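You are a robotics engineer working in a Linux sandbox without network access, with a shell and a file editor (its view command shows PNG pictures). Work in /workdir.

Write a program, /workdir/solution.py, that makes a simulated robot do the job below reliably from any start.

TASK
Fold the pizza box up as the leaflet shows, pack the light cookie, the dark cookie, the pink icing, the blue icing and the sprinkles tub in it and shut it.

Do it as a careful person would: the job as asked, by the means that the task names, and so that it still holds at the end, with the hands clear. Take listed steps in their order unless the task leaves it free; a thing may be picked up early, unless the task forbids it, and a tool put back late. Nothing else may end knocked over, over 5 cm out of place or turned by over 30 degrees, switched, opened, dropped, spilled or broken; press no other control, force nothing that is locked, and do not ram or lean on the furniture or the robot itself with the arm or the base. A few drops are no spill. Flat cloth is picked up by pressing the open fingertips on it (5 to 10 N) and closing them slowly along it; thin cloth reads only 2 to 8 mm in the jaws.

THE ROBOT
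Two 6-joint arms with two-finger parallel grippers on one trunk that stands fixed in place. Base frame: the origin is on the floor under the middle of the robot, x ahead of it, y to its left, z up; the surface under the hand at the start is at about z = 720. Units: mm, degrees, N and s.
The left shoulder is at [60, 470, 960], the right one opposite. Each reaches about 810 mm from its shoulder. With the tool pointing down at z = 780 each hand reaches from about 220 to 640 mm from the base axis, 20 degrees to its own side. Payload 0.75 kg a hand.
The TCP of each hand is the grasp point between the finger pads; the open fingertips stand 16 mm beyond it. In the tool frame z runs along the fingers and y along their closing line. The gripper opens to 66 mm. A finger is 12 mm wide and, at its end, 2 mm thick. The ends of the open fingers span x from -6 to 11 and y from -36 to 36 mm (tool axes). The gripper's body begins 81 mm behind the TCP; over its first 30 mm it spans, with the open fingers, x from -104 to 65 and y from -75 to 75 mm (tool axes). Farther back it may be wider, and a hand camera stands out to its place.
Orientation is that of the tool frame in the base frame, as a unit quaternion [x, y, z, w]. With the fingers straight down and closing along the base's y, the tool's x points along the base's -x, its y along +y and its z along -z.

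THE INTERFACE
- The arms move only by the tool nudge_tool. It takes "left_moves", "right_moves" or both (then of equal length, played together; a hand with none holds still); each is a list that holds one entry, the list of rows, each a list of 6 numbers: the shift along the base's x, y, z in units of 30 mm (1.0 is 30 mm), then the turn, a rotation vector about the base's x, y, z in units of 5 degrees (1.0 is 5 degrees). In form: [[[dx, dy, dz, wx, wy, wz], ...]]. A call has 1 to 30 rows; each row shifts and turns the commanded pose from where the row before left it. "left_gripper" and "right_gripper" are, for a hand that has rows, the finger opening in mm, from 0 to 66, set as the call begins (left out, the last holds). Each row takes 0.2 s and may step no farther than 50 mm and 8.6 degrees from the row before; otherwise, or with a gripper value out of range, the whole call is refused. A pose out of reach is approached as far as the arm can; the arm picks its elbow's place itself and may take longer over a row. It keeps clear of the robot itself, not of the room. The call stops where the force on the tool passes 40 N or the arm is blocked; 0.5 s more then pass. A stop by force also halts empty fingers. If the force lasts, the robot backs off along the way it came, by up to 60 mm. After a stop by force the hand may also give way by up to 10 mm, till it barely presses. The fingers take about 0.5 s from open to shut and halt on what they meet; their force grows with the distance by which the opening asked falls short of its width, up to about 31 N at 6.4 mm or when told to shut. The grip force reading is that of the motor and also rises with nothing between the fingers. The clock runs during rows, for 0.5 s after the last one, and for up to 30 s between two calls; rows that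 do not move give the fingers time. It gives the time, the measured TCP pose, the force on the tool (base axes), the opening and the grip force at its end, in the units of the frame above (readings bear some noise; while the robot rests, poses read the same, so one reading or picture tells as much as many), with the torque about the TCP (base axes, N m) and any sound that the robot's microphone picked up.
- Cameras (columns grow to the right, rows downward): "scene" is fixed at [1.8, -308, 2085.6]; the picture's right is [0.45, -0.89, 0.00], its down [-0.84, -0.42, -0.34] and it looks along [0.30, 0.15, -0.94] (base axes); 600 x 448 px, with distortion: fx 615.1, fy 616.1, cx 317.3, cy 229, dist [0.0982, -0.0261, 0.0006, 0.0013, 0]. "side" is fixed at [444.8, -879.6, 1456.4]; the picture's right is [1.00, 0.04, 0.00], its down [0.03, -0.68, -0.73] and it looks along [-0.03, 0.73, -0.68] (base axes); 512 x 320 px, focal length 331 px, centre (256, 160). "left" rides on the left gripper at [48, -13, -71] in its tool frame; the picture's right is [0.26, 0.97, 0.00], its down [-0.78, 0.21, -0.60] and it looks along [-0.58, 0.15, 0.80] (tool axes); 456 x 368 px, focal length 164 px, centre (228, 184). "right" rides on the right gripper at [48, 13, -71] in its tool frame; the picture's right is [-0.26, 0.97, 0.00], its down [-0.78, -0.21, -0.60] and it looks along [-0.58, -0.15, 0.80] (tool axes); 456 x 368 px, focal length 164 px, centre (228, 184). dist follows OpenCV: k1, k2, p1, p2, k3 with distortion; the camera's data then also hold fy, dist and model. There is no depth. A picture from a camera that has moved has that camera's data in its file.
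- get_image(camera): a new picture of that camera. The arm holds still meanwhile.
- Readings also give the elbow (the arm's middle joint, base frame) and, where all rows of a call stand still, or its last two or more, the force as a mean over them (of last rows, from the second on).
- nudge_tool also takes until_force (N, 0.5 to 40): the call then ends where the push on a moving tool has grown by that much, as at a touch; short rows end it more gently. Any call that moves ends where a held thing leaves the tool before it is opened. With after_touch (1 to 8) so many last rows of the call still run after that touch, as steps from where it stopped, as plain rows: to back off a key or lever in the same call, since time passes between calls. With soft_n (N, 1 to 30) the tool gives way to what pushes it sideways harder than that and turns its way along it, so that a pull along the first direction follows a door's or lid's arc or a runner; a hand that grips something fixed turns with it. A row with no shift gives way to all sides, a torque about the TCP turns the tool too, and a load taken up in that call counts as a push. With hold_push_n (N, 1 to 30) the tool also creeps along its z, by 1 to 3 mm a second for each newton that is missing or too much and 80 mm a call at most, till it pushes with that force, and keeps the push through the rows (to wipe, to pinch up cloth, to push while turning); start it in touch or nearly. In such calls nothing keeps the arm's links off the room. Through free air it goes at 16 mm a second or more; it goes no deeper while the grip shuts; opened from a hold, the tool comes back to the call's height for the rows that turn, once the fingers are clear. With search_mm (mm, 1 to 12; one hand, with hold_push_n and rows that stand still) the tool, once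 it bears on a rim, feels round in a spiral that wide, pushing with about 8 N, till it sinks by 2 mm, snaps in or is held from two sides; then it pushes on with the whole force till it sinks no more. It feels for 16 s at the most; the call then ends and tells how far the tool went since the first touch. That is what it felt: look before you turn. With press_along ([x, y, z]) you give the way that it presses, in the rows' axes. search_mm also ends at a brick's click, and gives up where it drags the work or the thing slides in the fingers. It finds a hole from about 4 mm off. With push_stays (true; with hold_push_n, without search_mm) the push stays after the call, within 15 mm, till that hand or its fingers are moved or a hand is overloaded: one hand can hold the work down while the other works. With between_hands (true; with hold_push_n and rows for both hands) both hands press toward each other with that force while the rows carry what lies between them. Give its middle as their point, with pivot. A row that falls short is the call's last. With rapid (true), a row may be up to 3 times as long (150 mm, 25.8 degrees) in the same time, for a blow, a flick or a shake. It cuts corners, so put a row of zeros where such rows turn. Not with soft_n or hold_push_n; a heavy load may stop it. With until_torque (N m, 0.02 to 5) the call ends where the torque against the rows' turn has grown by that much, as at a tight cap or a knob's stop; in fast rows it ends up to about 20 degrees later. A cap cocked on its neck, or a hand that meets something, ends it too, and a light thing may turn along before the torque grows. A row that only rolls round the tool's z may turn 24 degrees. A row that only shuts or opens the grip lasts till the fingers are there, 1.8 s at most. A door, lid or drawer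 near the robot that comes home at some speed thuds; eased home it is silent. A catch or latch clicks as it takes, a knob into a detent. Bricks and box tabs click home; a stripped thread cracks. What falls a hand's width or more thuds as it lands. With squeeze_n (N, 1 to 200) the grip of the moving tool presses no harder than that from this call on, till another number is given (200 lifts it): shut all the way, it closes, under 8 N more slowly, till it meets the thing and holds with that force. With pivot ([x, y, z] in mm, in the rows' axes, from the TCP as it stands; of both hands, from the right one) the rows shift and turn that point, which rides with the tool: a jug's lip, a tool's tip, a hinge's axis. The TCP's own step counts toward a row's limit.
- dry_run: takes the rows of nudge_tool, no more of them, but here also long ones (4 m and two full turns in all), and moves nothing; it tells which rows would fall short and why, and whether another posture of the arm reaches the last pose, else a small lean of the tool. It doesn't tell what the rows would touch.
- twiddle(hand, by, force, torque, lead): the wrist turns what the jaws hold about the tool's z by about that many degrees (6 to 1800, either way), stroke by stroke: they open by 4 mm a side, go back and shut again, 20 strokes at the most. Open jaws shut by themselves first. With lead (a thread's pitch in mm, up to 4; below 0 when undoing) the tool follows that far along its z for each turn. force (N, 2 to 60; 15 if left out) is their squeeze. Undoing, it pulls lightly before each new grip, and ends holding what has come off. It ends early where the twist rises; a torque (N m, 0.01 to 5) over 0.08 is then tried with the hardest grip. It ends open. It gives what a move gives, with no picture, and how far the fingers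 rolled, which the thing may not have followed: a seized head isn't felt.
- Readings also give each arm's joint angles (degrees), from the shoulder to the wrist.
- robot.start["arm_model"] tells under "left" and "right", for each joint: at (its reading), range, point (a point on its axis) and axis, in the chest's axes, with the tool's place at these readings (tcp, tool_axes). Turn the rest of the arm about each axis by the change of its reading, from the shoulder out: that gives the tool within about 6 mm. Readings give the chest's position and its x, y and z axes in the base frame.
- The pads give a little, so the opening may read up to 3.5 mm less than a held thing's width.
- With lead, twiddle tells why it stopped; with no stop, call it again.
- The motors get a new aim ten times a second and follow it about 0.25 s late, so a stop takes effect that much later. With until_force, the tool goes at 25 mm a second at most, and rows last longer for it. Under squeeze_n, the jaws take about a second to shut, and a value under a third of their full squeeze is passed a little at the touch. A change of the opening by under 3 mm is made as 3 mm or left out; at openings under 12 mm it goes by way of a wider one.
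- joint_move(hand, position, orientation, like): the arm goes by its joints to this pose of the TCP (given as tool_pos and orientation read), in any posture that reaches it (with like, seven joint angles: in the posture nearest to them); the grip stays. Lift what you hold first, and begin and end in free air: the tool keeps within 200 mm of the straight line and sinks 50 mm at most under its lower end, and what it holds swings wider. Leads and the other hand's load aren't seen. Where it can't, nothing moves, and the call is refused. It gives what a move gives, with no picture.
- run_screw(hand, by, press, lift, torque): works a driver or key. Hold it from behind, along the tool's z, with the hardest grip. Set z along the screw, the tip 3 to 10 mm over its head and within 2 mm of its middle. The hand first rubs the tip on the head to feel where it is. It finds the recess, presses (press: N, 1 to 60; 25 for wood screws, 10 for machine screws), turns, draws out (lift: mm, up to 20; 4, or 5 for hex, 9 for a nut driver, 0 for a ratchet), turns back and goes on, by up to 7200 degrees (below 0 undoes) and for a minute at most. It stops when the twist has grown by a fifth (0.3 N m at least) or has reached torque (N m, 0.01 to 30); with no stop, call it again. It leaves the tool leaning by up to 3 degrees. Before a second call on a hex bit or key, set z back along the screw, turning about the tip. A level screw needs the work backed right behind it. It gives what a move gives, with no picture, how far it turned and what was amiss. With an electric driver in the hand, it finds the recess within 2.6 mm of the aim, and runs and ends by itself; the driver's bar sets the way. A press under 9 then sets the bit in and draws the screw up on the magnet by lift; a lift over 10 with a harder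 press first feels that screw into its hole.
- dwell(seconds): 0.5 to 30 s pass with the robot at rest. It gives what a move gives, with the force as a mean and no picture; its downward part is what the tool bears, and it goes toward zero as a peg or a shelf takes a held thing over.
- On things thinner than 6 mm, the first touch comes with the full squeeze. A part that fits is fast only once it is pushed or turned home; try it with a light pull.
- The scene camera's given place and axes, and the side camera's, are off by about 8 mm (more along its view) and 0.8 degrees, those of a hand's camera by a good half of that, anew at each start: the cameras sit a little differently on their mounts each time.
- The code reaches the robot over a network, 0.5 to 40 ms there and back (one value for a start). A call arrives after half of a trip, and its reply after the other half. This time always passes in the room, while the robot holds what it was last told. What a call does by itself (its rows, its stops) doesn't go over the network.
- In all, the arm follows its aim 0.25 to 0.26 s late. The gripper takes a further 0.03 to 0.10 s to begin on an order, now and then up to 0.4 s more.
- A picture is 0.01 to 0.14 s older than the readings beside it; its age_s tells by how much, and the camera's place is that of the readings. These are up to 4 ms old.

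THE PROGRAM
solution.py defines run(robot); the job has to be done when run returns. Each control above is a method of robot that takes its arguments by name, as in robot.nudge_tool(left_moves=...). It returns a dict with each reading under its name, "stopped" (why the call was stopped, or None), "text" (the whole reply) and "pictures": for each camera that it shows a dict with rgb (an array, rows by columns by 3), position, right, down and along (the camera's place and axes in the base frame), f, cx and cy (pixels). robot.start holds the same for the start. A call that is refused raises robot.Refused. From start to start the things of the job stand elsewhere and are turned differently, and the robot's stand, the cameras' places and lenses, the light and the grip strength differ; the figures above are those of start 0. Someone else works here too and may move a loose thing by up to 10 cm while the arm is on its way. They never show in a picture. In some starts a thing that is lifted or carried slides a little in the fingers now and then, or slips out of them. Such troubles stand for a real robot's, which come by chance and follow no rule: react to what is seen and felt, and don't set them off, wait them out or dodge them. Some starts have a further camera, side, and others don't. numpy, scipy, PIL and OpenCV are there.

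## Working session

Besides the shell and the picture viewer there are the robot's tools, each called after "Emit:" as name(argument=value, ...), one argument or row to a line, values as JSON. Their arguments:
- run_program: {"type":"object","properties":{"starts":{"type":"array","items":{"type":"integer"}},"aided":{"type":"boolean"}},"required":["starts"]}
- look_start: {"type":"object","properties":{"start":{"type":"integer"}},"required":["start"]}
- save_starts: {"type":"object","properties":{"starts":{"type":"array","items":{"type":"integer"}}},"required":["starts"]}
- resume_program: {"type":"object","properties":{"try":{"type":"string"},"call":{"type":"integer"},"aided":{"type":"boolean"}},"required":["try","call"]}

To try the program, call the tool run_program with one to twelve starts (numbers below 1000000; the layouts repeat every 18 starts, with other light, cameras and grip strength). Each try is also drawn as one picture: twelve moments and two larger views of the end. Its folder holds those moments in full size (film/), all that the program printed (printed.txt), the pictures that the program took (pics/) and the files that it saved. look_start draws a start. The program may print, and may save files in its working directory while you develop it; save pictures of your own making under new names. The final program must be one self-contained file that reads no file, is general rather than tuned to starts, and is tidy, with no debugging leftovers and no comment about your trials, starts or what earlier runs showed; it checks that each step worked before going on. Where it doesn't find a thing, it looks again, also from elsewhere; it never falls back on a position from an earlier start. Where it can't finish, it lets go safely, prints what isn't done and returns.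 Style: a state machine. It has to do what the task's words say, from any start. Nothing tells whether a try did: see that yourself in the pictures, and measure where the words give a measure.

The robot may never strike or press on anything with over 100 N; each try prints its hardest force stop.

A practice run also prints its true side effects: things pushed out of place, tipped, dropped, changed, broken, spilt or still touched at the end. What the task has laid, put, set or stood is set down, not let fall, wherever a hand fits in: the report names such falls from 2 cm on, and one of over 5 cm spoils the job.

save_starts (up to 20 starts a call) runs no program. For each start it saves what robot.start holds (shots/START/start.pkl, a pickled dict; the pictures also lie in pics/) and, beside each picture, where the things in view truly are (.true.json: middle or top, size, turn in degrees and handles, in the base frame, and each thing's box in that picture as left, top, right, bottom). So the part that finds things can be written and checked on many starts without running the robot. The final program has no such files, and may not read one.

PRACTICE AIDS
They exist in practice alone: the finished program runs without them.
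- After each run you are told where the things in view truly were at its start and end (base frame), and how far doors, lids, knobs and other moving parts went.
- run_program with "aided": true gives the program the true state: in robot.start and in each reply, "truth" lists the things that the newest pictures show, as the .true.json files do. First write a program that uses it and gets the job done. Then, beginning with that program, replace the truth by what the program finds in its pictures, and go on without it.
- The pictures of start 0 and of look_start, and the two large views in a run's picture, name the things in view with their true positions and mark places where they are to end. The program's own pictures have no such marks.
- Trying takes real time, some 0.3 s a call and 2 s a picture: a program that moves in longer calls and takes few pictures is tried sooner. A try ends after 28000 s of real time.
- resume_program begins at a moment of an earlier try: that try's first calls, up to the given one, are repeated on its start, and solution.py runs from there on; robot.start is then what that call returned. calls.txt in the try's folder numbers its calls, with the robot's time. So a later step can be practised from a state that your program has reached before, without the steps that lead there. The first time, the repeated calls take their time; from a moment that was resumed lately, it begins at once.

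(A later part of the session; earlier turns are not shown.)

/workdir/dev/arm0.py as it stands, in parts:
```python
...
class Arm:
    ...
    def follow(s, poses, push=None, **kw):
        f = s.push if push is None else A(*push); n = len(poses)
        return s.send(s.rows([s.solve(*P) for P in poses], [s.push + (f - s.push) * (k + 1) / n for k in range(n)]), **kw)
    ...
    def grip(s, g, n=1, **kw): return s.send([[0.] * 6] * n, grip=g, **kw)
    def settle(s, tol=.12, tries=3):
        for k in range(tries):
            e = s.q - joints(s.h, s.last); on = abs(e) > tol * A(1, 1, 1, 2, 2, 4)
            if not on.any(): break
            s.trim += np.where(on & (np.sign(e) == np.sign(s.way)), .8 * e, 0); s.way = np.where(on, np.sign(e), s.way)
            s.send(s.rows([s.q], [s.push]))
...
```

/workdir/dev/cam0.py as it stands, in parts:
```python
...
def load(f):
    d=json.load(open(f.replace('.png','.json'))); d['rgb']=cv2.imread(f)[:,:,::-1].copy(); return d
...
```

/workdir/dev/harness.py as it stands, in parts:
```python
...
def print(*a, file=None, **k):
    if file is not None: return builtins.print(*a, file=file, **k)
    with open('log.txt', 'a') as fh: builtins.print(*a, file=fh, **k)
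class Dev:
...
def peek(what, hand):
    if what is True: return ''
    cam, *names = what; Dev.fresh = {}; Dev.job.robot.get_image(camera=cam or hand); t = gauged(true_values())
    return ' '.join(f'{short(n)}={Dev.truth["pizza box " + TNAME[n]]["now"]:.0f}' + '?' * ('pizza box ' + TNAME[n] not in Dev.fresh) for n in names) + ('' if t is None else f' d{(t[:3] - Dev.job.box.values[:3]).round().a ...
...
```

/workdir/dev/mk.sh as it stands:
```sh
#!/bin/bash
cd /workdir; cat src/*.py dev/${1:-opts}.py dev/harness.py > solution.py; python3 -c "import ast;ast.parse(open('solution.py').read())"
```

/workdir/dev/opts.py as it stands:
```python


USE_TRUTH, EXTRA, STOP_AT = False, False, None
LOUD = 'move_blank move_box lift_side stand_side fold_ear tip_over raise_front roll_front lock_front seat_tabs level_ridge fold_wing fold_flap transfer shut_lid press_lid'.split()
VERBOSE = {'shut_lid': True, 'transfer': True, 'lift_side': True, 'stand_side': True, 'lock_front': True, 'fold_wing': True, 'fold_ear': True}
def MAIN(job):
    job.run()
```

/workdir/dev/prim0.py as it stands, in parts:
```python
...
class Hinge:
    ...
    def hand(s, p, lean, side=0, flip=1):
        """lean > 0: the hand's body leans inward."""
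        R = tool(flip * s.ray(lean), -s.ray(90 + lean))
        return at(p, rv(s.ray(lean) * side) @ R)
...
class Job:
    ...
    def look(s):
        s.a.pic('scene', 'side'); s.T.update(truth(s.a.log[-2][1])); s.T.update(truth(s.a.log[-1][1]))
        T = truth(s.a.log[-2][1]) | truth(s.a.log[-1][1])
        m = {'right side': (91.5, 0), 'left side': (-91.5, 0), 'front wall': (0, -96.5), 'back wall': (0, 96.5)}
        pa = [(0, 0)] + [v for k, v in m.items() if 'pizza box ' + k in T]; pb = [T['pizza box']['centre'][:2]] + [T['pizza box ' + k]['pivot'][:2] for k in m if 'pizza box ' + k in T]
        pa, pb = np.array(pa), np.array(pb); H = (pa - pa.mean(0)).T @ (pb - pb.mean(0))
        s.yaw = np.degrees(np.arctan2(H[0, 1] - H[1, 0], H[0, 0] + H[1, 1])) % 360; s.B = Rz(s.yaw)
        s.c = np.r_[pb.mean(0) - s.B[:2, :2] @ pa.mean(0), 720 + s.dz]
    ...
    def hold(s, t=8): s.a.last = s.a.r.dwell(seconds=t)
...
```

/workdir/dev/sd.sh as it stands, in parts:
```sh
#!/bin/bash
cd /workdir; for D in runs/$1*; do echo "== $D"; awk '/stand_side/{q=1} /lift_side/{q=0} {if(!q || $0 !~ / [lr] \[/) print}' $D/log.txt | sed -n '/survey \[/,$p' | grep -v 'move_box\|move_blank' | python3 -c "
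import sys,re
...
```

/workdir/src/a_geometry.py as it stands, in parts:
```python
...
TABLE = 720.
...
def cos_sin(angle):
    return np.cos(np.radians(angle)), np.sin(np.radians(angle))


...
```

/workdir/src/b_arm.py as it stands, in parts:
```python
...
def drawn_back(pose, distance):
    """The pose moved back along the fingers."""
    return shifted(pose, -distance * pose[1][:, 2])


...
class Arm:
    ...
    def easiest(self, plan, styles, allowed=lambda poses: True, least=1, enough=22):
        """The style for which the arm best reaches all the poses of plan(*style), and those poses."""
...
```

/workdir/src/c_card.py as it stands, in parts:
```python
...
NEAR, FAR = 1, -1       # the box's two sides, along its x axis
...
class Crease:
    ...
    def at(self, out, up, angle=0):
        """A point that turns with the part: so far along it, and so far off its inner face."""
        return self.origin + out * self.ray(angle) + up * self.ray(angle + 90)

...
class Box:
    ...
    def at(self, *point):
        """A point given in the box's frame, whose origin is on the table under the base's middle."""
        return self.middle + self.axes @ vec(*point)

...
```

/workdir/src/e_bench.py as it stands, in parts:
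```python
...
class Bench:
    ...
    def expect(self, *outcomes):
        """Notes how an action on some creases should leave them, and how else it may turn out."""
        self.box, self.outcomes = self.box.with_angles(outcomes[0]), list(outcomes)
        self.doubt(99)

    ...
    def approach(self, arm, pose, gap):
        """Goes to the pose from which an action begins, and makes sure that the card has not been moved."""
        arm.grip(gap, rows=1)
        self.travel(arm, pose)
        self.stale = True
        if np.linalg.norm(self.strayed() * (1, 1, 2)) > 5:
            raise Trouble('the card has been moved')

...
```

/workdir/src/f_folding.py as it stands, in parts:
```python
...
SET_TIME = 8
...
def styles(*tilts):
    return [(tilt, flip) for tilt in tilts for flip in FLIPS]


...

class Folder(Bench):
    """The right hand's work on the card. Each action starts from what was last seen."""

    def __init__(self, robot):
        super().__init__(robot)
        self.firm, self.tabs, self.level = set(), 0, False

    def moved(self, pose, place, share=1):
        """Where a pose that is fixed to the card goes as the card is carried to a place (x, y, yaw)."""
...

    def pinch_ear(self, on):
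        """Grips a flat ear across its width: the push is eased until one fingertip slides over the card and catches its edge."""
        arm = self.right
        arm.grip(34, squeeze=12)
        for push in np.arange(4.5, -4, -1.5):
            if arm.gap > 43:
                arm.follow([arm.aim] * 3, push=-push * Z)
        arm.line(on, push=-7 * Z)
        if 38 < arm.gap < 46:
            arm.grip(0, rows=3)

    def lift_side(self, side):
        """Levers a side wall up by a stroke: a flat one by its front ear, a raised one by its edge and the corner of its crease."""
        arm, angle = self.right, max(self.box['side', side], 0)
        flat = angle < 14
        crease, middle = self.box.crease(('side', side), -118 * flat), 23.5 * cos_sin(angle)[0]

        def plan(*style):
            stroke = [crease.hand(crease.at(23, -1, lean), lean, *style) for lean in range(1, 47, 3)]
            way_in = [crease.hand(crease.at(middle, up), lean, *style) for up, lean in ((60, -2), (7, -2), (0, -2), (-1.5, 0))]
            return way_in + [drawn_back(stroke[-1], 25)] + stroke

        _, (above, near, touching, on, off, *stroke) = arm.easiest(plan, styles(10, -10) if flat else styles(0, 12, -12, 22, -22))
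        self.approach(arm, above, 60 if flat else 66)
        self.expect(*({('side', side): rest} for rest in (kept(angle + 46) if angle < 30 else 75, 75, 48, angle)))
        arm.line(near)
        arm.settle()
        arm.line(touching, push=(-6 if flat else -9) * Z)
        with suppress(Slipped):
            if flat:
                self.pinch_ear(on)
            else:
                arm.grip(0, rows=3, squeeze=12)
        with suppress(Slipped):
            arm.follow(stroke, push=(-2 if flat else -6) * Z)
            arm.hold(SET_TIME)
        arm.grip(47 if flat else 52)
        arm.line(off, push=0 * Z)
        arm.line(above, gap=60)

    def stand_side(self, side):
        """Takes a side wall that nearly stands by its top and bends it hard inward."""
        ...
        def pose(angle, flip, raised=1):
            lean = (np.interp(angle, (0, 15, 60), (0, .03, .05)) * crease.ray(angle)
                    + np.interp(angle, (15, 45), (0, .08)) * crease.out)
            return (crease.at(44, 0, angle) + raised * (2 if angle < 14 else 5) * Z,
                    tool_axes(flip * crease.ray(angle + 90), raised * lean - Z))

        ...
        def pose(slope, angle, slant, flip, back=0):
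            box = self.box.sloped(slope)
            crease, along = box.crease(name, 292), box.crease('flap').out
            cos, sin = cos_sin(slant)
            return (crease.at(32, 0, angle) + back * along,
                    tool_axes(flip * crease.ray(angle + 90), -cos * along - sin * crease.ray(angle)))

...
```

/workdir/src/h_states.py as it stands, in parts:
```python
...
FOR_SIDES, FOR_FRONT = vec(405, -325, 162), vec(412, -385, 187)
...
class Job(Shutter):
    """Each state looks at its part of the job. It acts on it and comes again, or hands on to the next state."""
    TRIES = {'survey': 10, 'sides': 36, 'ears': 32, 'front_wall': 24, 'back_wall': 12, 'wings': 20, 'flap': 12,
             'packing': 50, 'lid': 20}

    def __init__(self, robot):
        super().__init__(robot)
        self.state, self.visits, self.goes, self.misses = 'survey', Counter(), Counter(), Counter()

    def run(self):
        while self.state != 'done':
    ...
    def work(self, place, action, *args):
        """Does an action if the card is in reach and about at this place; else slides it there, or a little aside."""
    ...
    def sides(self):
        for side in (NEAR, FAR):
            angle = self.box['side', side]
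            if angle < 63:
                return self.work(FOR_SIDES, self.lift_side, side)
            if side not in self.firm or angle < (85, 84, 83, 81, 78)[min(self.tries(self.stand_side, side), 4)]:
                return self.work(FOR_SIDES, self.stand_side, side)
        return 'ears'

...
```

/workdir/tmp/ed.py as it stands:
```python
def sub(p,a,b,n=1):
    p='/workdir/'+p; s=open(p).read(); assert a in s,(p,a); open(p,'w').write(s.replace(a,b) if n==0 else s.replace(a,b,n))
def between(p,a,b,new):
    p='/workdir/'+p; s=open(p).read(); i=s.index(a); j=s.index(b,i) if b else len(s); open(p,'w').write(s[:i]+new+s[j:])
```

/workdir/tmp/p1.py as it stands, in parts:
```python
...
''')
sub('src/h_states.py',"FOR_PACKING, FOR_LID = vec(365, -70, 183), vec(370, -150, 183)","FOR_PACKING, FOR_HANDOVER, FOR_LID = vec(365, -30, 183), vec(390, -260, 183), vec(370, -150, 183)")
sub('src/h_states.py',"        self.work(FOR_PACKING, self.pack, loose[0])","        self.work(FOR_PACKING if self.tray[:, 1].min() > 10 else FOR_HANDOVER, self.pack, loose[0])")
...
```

```bash
cd /workdir/tmp && cat > e2.py <<'EOF'
from ed import *
between('src/f_folding.py', "    def lift_side(self", "    def stand_side(self", '''    def lift_side(self, side):
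        """Levers a side wall up by one stroke: a flat one by its front ear, a raised one by its edge and its crease.

        The hand goes back with the wall before it lets go, for a fingertip that is askew jams in the slit beside the ear.
        """
        arm, angle = self.right, max(self.box['side', side], 0)
        flat = angle < 14
        crease, middle = self.box.crease(('side', side), -118 * flat), 23.5 * cos_sin(angle)[0]

        def plan(*style):
            way_in = [crease.hand(crease.at(middle, up), lean, *style) for up, lean in ((60, -2), (7, -2), (0, -2), (-1.5, 0))]
            return way_in + [crease.hand(crease.at(23, -1, lean), lean, *style) for lean in range(1, 47, 3)]

        _, (above, near, touching, on, *stroke) = arm.easiest(plan, styles(10, -10) if flat else styles(0, 12, -12, 22, -22))
        self.approach(arm, above, 60 if flat else 66)
        self.expect(*({('side', side): rest} for rest in (23 if flat else 44 if angle < 33 else 75, 75, 44, angle)))
        arm.line(near)
        arm.settle()
        arm.line(touching, push=(-6 if flat else -9) * Z)
        with suppress(Slipped):
            if flat:
                self.pinch_ear(on)
            else:
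                arm.grip(0, rows=3, squeeze=12 if angle < 33 else 200)
        with suppress(Slipped):
            arm.follow(stroke, push=(-2 if flat else -6) * Z)
            arm.hold(SET_TIME)
        back = stroke[7 if flat and arm.gap > 38 else 0 if flat else 3:]
        with suppress(Slipped):
            arm.follow(back[::-1], push=0 * Z)
        arm.grip(46 if flat else 50)
        arm.line(drawn_back(back[0], 20), step=8)
        arm.line(above)

''')
EOF
python3 e2.py; cd ..; cat > dev/x2.py <<'EOF'


USE_TRUTH, EXTRA, STOP_AT = False, False, None
LOUD = ['lift_side']
VERBOSE = {}
def MAIN(job):
    f = job.right.line
    def line(pose, **k):
        f(pose, **k)
        if pose[0][2] > TABLE + 15 and job.right.gap > 40 and Dev.on: print('     ', round(pose[0][2] - TABLE), peek(('scene', ('side', Dev.side)), 'right'))
        if pose[0][2] < TABLE + 5: Dev.on = True
    job.right.line = line
    for side in SIDES:
        for k in range(3):
            job.look(); Dev.on, Dev.side = False, side
            if job.box['side', side] > 63: break
            job.work(FOR_SIDES, job.lift_side, side); Dev.on = False
    job.look()
SIDES = NEAR, FAR
EOF
dev/mk.sh x2
```

```text
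(no output)
```

Emit:
resume_program(
  try="094_start124",
  call=93,
  aided=true,
)

```text
start 124: the program ran to its end; ended at 256 s after 99 calls; force stops 0; side effects: none; picture: runs/097_start124/film.png
truly, at the start (base frame, mm): pizza box middle [308.0, -262.0, 721.0], turned 158.0 degrees; light cookie middle [281.0, 150.0, 732.0], turned -94.0 degrees; pizza box inside top [307.0, -264.0, 723.0], turned 158.0 degrees; dark cookie middle [288.0, 73.0, 732.0], turned -74.0 degrees; pink icing middle [368.0, 144.0, 735.0], turned -94.0 degrees; blue icing middle [372.0, 67.0, 735.0], turned -94.0 degrees; sprinkles tub middle [448.0, 100.0, 735.0], turned -94.0 degrees; teal party tray middle [360.0, 106.0, 725.0], turned -94.0 degrees; pizza box front wall middle [352.0, -150.0, 721.0], turned to -0.0 degrees (shut 90.0, open 0.0); pizza box wall top middle [362.0, -125.0, 721.0], turned to -0.0 degrees (shut 90.0, open 0.0); pizza box left front ear middle [460.0, -191.0, 721.0], turned to -0.0 degrees (shut 90.0, open 0.0); pizza box inner wall middle [372.0, -100.0, 721.0], turned to -0.0 degrees (shut 90.0, open 0.0); pizza box left side middle [415.0, -305.0, 721.0], turned to 0.0 degrees (shut 90.0, open 0.0); pizza box right front ear middle [245.0, -106.0, 721.0], turned to -0.0 degrees (shut 90.0, open 0.0); pizza box right side middle [200.0, -220.0, 721.0], turned to 0.0 degrees (shut 90.0, open 0.0); pizza box back wall middle [263.0, -375.0, 721.0], turned to -0.0 degrees (shut 90.0, open 0.0)
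truly, at the end (base frame, mm): pizza box middle [434.0, -321.0, 722.0], turned 146.0 degrees; light cookie middle [281.0, 150.0, 732.0], turned -94.0 degrees; pizza box inside top [433.0, -322.0, 723.0], turned 146.0 degrees; dark cookie middle [288.0, 73.0, 732.0], turned -74.0 degrees; pink icing middle [368.0, 144.0, 735.0], turned -94.0 degrees; blue icing middle [372.0, 67.0, 735.0], turned -94.0 degrees; sprinkles tub middle [448.0, 100.0, 735.0], turned -94.0 degrees; pizza box left lid wing middle [385.0, -578.0, 722.0], turned to 0.3 degrees (shut 90.0, open 0.0); pizza box lid flap middle [237.0, -607.0, 722.0], turned to 0.0 degrees (shut 90.0, open 0.0); pizza box left back ear middle [459.0, -484.0, 731.0], turned to 0.8 degrees (shut 90.0, open 0.0); pizza box lid middle [300.0, -516.0, 721.0], turned to 0.0 degrees (shut 90.0, open 0.0); pizza box back wall middle [365.0, -420.0, 721.0], turned to 0.0 degrees (shut 90.0, open 0.0); teal party tray middle [360.0, 106.0, 725.0], turned -94.0 degrees; pizza box right lid wing middle [211.0, -458.0, 722.0], turned to 0.1 degrees (shut 90.0, open 0.0); pizza box left side middle [527.0, -385.0, 731.0], turned to 21.9 degrees (shut 90.0, open 0.0); lighting board middle [535.0, 615.0, 767.0], turned -180.0 degrees
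truly, parts that move: pizza box front wall turns from 90 (shut) to 0 (open) degrees: -0 at the start, -3.5 to 0.7 on the way, 0.7 at the end; pizza box wall top turns from 90 (shut) to 0 (open) degrees: -0 at the start, -0 to 1 on the way, 0.2 at the end; pizza box left front ear turns from 90 (shut) to 0 (open) degrees: -0 at the start, -5.6 to -0 on the way, -0.1 at the end; pizza box inner wall turns from 90 (shut) to 0 (open) degrees: -0 at the start, -0 to 0.6 on the way, 0.1 at the end; pizza box left side turns from 90 (shut) to 0 (open) degrees: 0 at the start, 0 to 45.7 on the way, 21.9 at the end; pizza box right front ear turns from 90 (shut) to 0 (open) degrees: -0 at the start, -5.7 to -0 on the way, -1.4 at the end; pizza box right side turns from 90 (shut) to 0 (open) degrees: 0 at the start, 0 to 44.8 on the way, 22.9 at the end; pizza box back wall turns from 90 (shut) to 0 (open) degrees: -0 at the start, -0 to 0.7 on the way, 0 at the end
```

```bash
cd /workdir && cut -c1-150 runs/097*/log.txt
```

```text
restored 094_start124 115.6 sides
   moved [-5  3 -7] err [ 0.2 -0.1 -0.2]
118s#95 lift_side 1
      27 sN=21 d[ 6 -9  0] t3 z731.0
      62 sN=21 d[ 2 -2  0] t8 z762.0
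   moved [-27 -24 -23] err [-0.7 -0.3 -0. ] sN=23(-3)
      52 sN=23 d[-26   3 -23] t0 z722.0
   moved [-26   3 -23] err [-0.5 -0.   0.1]
      52 sN=23 d[ 23  -8 -15] t0 z722.0
   moved [ 24  -8 -15] err [-0.2 -0.4  0.1]
      52 sF=0 d[ -3   1 -11] t0 z722.0
   moved [ -3   1 -11] err [ 0.3 -0.2 -0.4]
199s#155 lift_side -1
      27 sF=22 d[-14   2   0] t2 z731.0
      62 sF=22 d[-1  1  0] t9 z760.0
   moved [-23  55 -14] err [ 0.3 -0.1 -0.2] sF=22(+1)
      52 sF=22 d[ 26   1 -16] t0 z722.0
   moved [ 26   1 -16] err [-0.2 -0.6 -0. ]
256s#192 end sides cpu 18
```

```bash
cd /workdir/tmp && cat > e2.py <<'EOF'
from ed import *
between('src/f_folding.py', "    def pinch_ear(self", "    def stand_side(self", '''    def set_on(self, crease, style, middle, push):
        """Brings the open fingertips down astride a side wall or an ear."""
        arm = self.right
        arm.line(crease.hand(crease.at(middle, 7), -2, *style))
        arm.settle()
        arm.line(crease.hand(crease.at(middle, 0), -2, *style), push=-push * Z)

    def start_side(self, side):
        """Levers a flat side wall up a little by its front ear, gripped across its width.

        One fingertip slides over the card into the slit beside the ear. It sticks there, so in the end it is
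        prised out while the other one holds the ear down.
        """
        arm, crease = self.right, self.box.crease(('side', side), -118)

        def plan(*style):
            return [crease.hand(crease.at(23, up), lean, *style) for up, lean in ((55, -2), (-1.5, 0), (4, -12))] + stroke(crease, style)

        style, (above, on, heel, *bend) = arm.easiest(plan, styles(10, -10))
        self.approach(arm, above, 60)
        self.expect(*({('side', side): rest} for rest in (22, 0, 44, 75)))
        self.set_on(crease, style, 23.5, 6)
        with suppress(Slipped):
            arm.grip(34, squeeze=12)
            for push in np.arange(4.5, -4, -1.5):
                if arm.gap > 43:
                    arm.follow([arm.aim] * 3, push=-push * Z)
            if 39 < arm.gap < 46:
                arm.line(on, push=-7 * Z)
                arm.grip(0, rows=3)
                arm.follow(bend, push=-2 * Z)
                arm.hold(SET_TIME)
        arm.grip(47)
        with suppress(Slipped):
            arm.grip(26)
        arm.line(heel, push=-4 * Z)
        arm.line(above, push=0 * Z)

    def lift_side(self, side):
        """Levers a raised side wall up farther, squeezed between its edge and the corner of its crease."""
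        arm, crease, angle = self.right, self.box.crease(('side', side)), self.box['side', side]
        middle = 23.5 * cos_sin(angle)[0]

        def plan(*style):
            return [crease.hand(crease.at(middle, up), -2, *style) for up in (60, 0)] + stroke(crease, style)

        style, (above, _, *bend) = arm.easiest(plan, styles(0, 12, -12, 22, -22))
        self.approach(arm, above, 66)
        self.expect(*({('side', side): rest} for rest in (44 if angle < 33 else 75, 75, 44, angle)))
        self.set_on(crease, style, middle, 9)
        with suppress(Slipped):
            arm.grip(0, rows=3, squeeze=12 if angle < 33 else 200)
        with suppress(Slipped):
            arm.follow(bend, push=-6 * Z)
            arm.hold(SET_TIME)
            arm.follow(bend[:2:-1], push=0 * Z)
        arm.grip(50)
        arm.line(above)

''')
sub('src/f_folding.py', '''class Folder(Bench):''', '''def stroke(crease, style):
    """The poses that turn a side wall about its crease, held across its width."""
    return [crease.hand(crease.at(23, -1, lean), lean, *style) for lean in range(1, 47, 3)]


class Folder(Bench):''')
sub('src/h_states.py', "return self.work(FOR_SIDES, self.lift_side, side)", "return self.work(FOR_SIDES, self.lift_side if angle > 13 else self.start_side, side)")
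EOF
python3 e2.py; sed -i 's/move_box lift_side/move_box start_side lift_side/' dry.py ../dev/opts.py ../dev/sv.py; sed -i "s/'lift_side': True/'start_side': True, 'lift_side': True/" ../dev/opts.py ../dev/sv.py; sed -i 's#/lift_side/{q=0}#/lift_side|start_side/{q=0}#' ../dev/sd.sh; python3 dry.py | cut -c1-400; cd ..; cat > dev/x2.py <<'EOF'


USE_TRUTH, EXTRA, STOP_AT = False, False, None
LOUD = ['lift_side', 'start_side']
VERBOSE = {}
def MAIN(job):
    f = job.right.line
    def line(pose, **k):
        f(pose, **k)
        if Dev.on > 2: print('     ', round(pose[0][2] - TABLE), job.right.reading['right_ft_force'], peek(('scene', ('side', Dev.side)), 'right'))
        if Dev.on: Dev.on += 1
    job.right.line = line
    g = job.set_on
    def set_on(*a): g(*a); Dev.on = 3
    job.set_on = set_on
    for side in SIDES:
        for k in range(4):
            Dev.on, Dev.side = 0, side; job.look(); a = job.box['side', side]
            if a > 63: break
            job.work(FOR_SIDES, job.lift_side if a > 13 else job.start_side, side); Dev.on = 0
    job.look()
SIDES = NEAR, FAR
EOF
dev/mk.sh x2
```

```text
15 -106 move_b[405, -331] m26 z71 x558; start_[1] m10 z17 x536; lift_s[1] m17 z12 x504; lift_s[1] m19 z16 x501; stand_[1] m12 z-0 x555; start_[-1] m6 z18 x654; lift_s[-1] m19 z16 x613; lift_s[-1] m20 z16 x609; stand_[-1] m19 z-2 x616; move_b[412, -385] m29 z90 x596; fold_e[1, -1] m15 z94 x478; fold_e[-1, -1] m24 z95 x585; fold_e[1, 1] m15 z94 x499; fold_e[-1, 1] m28 z95 x615; tip_ov[-1] m19 z9 x46
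```

Emit:
resume_program(
  try="094_start124",
  call=93,
  aided=true,
)

```text
start 124: the program ran to its end; ended at 421 s after 174 calls; force stops 0; side effects: none; picture: runs/098_start124/film.png
truly, at the start (base frame, mm): pizza box middle [308.0, -262.0, 721.0], turned 158.0 degrees; light cookie middle [281.0, 150.0, 732.0], turned -94.0 degrees; pizza box inside top [307.0, -264.0, 723.0], turned 158.0 degrees; dark cookie middle [288.0, 73.0, 732.0], turned -74.0 degrees; pink icing middle [368.0, 144.0, 735.0], turned -94.0 degrees; blue icing middle [372.0, 67.0, 735.0], turned -94.0 degrees; sprinkles tub middle [448.0, 100.0, 735.0], turned -94.0 degrees; teal party tray middle [360.0, 106.0, 725.0], turned -94.0 degrees; pizza box front wall middle [352.0, -150.0, 721.0], turned to -0.0 degrees (shut 90.0, open 0.0); pizza box wall top middle [362.0, -125.0, 721.0], turned to -0.0 degrees (shut 90.0, open 0.0); pizza box left front ear middle [460.0, -191.0, 721.0], turned to -0.0 degrees (shut 90.0, open 0.0); pizza box inner wall middle [372.0, -100.0, 721.0], turned to -0.0 degrees (shut 90.0, open 0.0); pizza box left side middle [415.0, -305.0, 721.0], turned to 0.0 degrees (shut 90.0, open 0.0); pizza box right front ear middle [245.0, -106.0, 721.0], turned to -0.0 degrees (shut 90.0, open 0.0); pizza box right side middle [200.0, -220.0, 721.0], turned to 0.0 degrees (shut 90.0, open 0.0); pizza box back wall middle [263.0, -375.0, 721.0], turned to -0.0 degrees (shut 90.0, open 0.0)
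truly, at the end (base frame, mm): pizza box middle [390.0, -325.0, 722.0], turned 153.0 degrees; light cookie middle [281.0, 150.0, 732.0], turned -94.0 degrees; pizza box inside top [389.0, -327.0, 723.0], turned 153.0 degrees; dark cookie middle [288.0, 73.0, 732.0], turned -74.0 degrees; pink icing middle [368.0, 144.0, 735.0], turned -94.0 degrees; blue icing middle [372.0, 67.0, 735.0], turned -94.0 degrees; sprinkles tub middle [448.0, 100.0, 735.0], turned -94.0 degrees; pizza box left lid wing middle [374.0, -587.0, 722.0], turned to 0.8 degrees (shut 90.0, open 0.0); pizza box left back ear middle [423.0, -478.0, 744.0], turned to -0.3 degrees (shut 90.0, open 0.0); pizza box lid flap middle [231.0, -634.0, 722.0], turned to 0.2 degrees (shut 90.0, open 0.0); pizza box lid middle [282.0, -535.0, 721.0], turned to 0.0 degrees (shut 90.0, open 0.0); pizza box back wall middle [334.0, -433.0, 721.0], turned to -0.0 degrees (shut 90.0, open 0.0); teal party tray middle [360.0, 106.0, 725.0], turned -94.0 degrees; pizza box right lid wing middle [186.0, -490.0, 722.0], turned to 0.7 degrees (shut 90.0, open 0.0); pizza box left side middle [478.0, -371.0, 744.0], turned to 71.8 degrees (shut 90.0, open 0.0); lighting board middle [535.0, 615.0, 767.0], turned -180.0 degrees
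truly, parts that move: pizza box front wall turns from 90 (shut) to 0 (open) degrees: -0 at the start, -3.9 to 1.6 on the way, 0.4 at the end; pizza box wall top turns from 90 (shut) to 0 (open) degrees: -0 at the start, -0 to 1.6 on the way, 0.9 at the end; pizza box left front ear turns from 90 (shut) to 0 (open) degrees: -0 at the start, -2.4 to 0.9 on the way, -0.6 at the end; pizza box inner wall turns from 90 (shut) to 0 (open) degrees: -0 at the start, -0 to 1.2 on the way, 1 at the end; pizza box left side turns from 90 (shut) to 0 (open) degrees: 0 at the start, 0 to 123.7 on the way, 71.8 at the end; pizza box right front ear turns from 90 (shut) to 0 (open) degrees: -0 at the start, -3 to 1.2 on the way, -1 at the end; pizza box right side turns from 90 (shut) to 0 (open) degrees: 0 at the start, 0 to 126.7 on the way, 73.8 at the end; pizza box back wall turns from 90 (shut) to 0 (open) degrees: -0 at the start, -0.1 to 1.1 on the way, -0 at the end
```

```bash
cd /workdir && cut -c1-150 runs/098*/log.txt
```

```text
restored 094_start124 115.6 sides
   moved [-5  3 -7] err [ 0.2 -0.1 -0.2]
118s#95 start_side 1
      0 [-8.8, -3.5, 8.9] sN=-0 d[-1  3 -1] t0 z722.0
      6 [0.1, -0.3, 13.0] sN=6 d[-3  1  0] t6 z732.0
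      56 [-1.6, 0.6, -8.6] sN=15 d[-3  0  1] t0 z722.0
   moved [-3  0  1] err [-0.3  0.1 -0.1] sN=15(-4)
160s#123 start_side 1
      0 [-7.6, -4.5, 14.7] sN=19 d[-1  1  0] t0 z722.0
      6 [4.9, 4.8, 2.1] sN=18 d[-17   0  -2] t17 z752.0
      56 [-0.6, 1.0, -7.9] sN=28 d[-15  -1  -2] t0 z722.0
   moved [-15  -1  -2] err [-0.   0.1  0. ] sN=28(-3)
209s#151 lift_side 1
      62 [4.2, 3.9, -8.4] sN=47 d[-2  2  0] t0 z721.0
   moved [-2  2  0] err [-0.1  0.2  0.1] sN=47(-2)
254s#172 lift_side 1
      62 [6.7, 6.1, -7.5] sN=74 d[-10   0  -1] t0 z722.0
   moved [-10   0  -1] err [-0.6 -0.3 -0. ] sN=74(-1)
293s#193 start_side -1
      0 [15.0, 4.5, -3.9] sF=1 d[2 2 0] t0 z722.0
      6 [-15.7, -4.1, 7.3] sF=11 d[ 7 -2  0] t11 z741.0
      56 [16.6, 5.2, -6.0] sF=19 d[ 5 -1 -1] t0 z722.0
   moved [ 5 -1 -1] err [ 0.1 -0.2 -0. ] sF=19(-1)
335s#219 lift_side -1
      62 [-0.9, 0.2, -7.8] sF=37 d[ 5  1 -1] t0 z722.0
   moved [ 5  1 -1] err [-0.  -0.1  0.1] sF=37(-1)
378s#242 lift_side -1
      62 [1.8, 0.4, -8.0] sF=72 d[ 9 -7  2] t0 z722.0
   moved [ 9 -7  2] err [ 0.1 -0.7 -0.3] sF=72(+1)
   moved [0 1 0] err [ 0.1 -0.3 -0.2]
421s#267 end sides cpu 45
```

```bash
cd /workdir && ls shots | wc -l && python3 - <<'EOF'
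import pickle,cv2,numpy as np
tiles=[]
for st in range(18):
    try: S=pickle.load(open(f'shots/{st}/start.pkl','rb'))
    except Exception: continue
    p=S['pictures']['scene']; R=np.array([p['right'],p['down'],p['along']]); c=np.array(p['position'])
    xs,ys=np.meshgrid(np.arange(900,350,-2.5),np.arange(150,-600,-2.5),indexing='ij')
    P=(np.stack([xs,ys,720+0*xs],-1)-c)@R.T; u=P[...,:2]/P[...,2:]; r2=(u**2).sum(-1,keepdims=True); d=p.get('dist',[0,0])
    u=u*(1+d[0]*r2+d[1]*r2**2); im=cv2.remap(p['rgb'][...,::-1].copy(),(u[...,0]*p['f']+p['cx']).astype('f4'),(u[...,1]*p.get('fy',p['f'])+p['cy']).astype('f4'),1)
    for x,col in((600,(0,255,0)),(650,(0,0,255))): cv2.line(im,(0,int((900-x)/2.5)),(300,int((900-x)/2.5)),col,1)
    cv2.putText(im,str(st),(4,16),0,.6,(0,255,255),2); tiles.append(im)
while len(tiles)%5: tiles.append(tiles[0]*0)
cv2.imwrite('tmp/v.png',np.vstack([np.hstack(tiles[k:k+5]) for k in range(0,len(tiles),5)]))
EOF
```

```text
78
```

View /workdir/tmp/v.png

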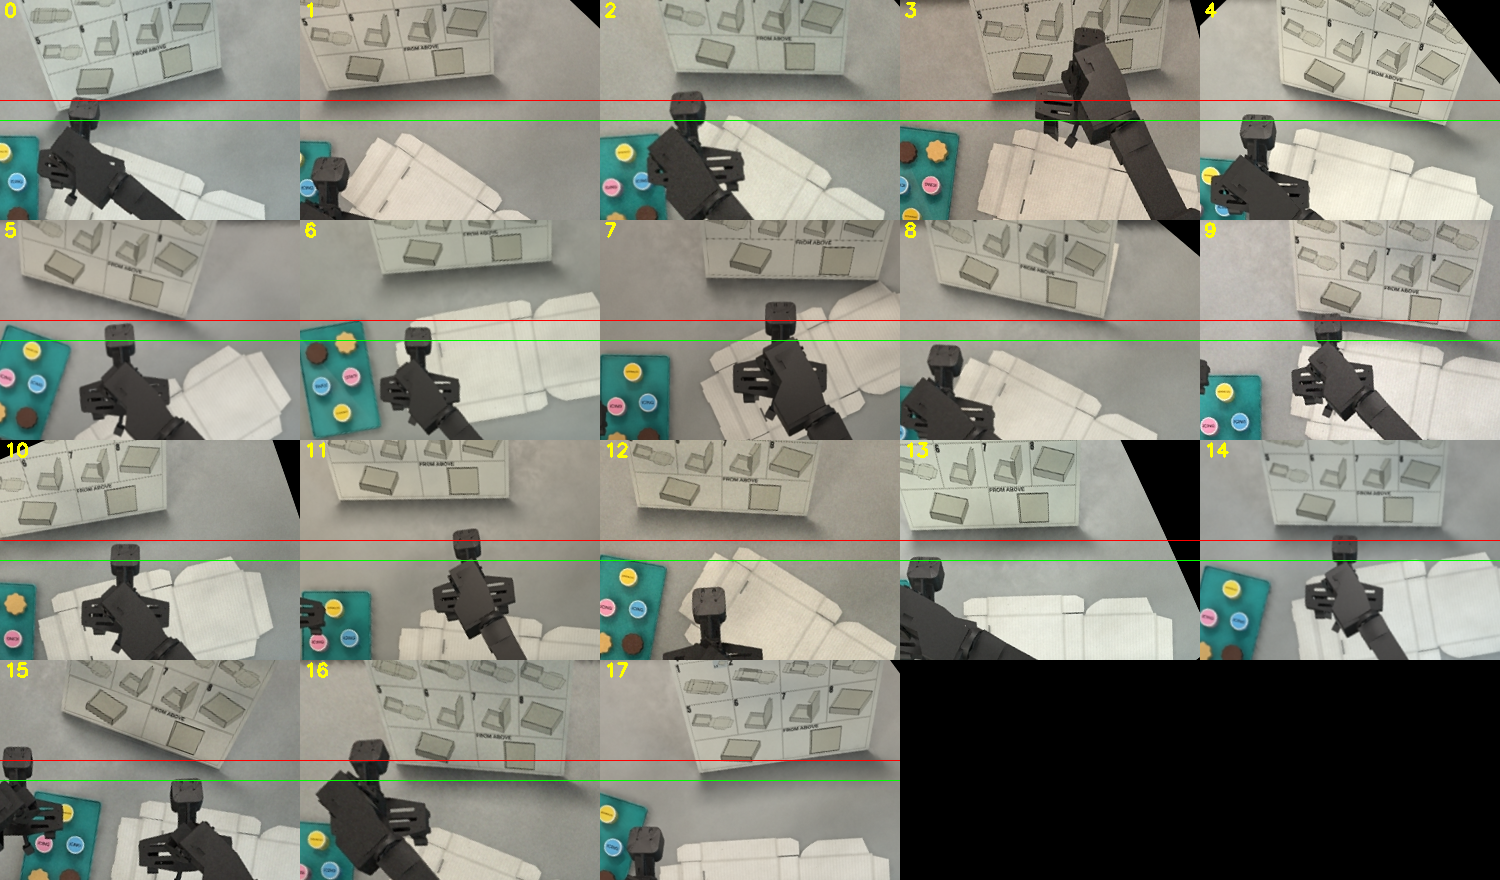

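```bash
cd /workdir/tmp && python3 - <<'EOF'
from ed import *
sub('src/f_folding.py', """            arm.grip(0, rows=3, squeeze=12 if angle < 33 else 200)
        with suppress(Slipped):
            arm.follow(bend, push=-6 * Z)
""", """            arm.grip(0, rows=3, squeeze=12)
        with suppress(Slipped):
            arm.follow(bend, push=-6 * Z, gap=0 if arm.gap < 25 else None)
""")
sub('src/h_states.py', "'sides': 36", "'sides': 44")
EOF
cd ..; sed -n '/def start_side/,/def fold_ear/p' src/f_folding.py | head -5; dev/mk.sh sv
```

```text
    def start_side(self, side):
        """Levers a flat side wall up a little by its front ear, gripped across its width.

        One fingertip slides over the card into the slit beside the ear. It sticks there, so in the end it is
        prised out while the other one holds the ear down.
```

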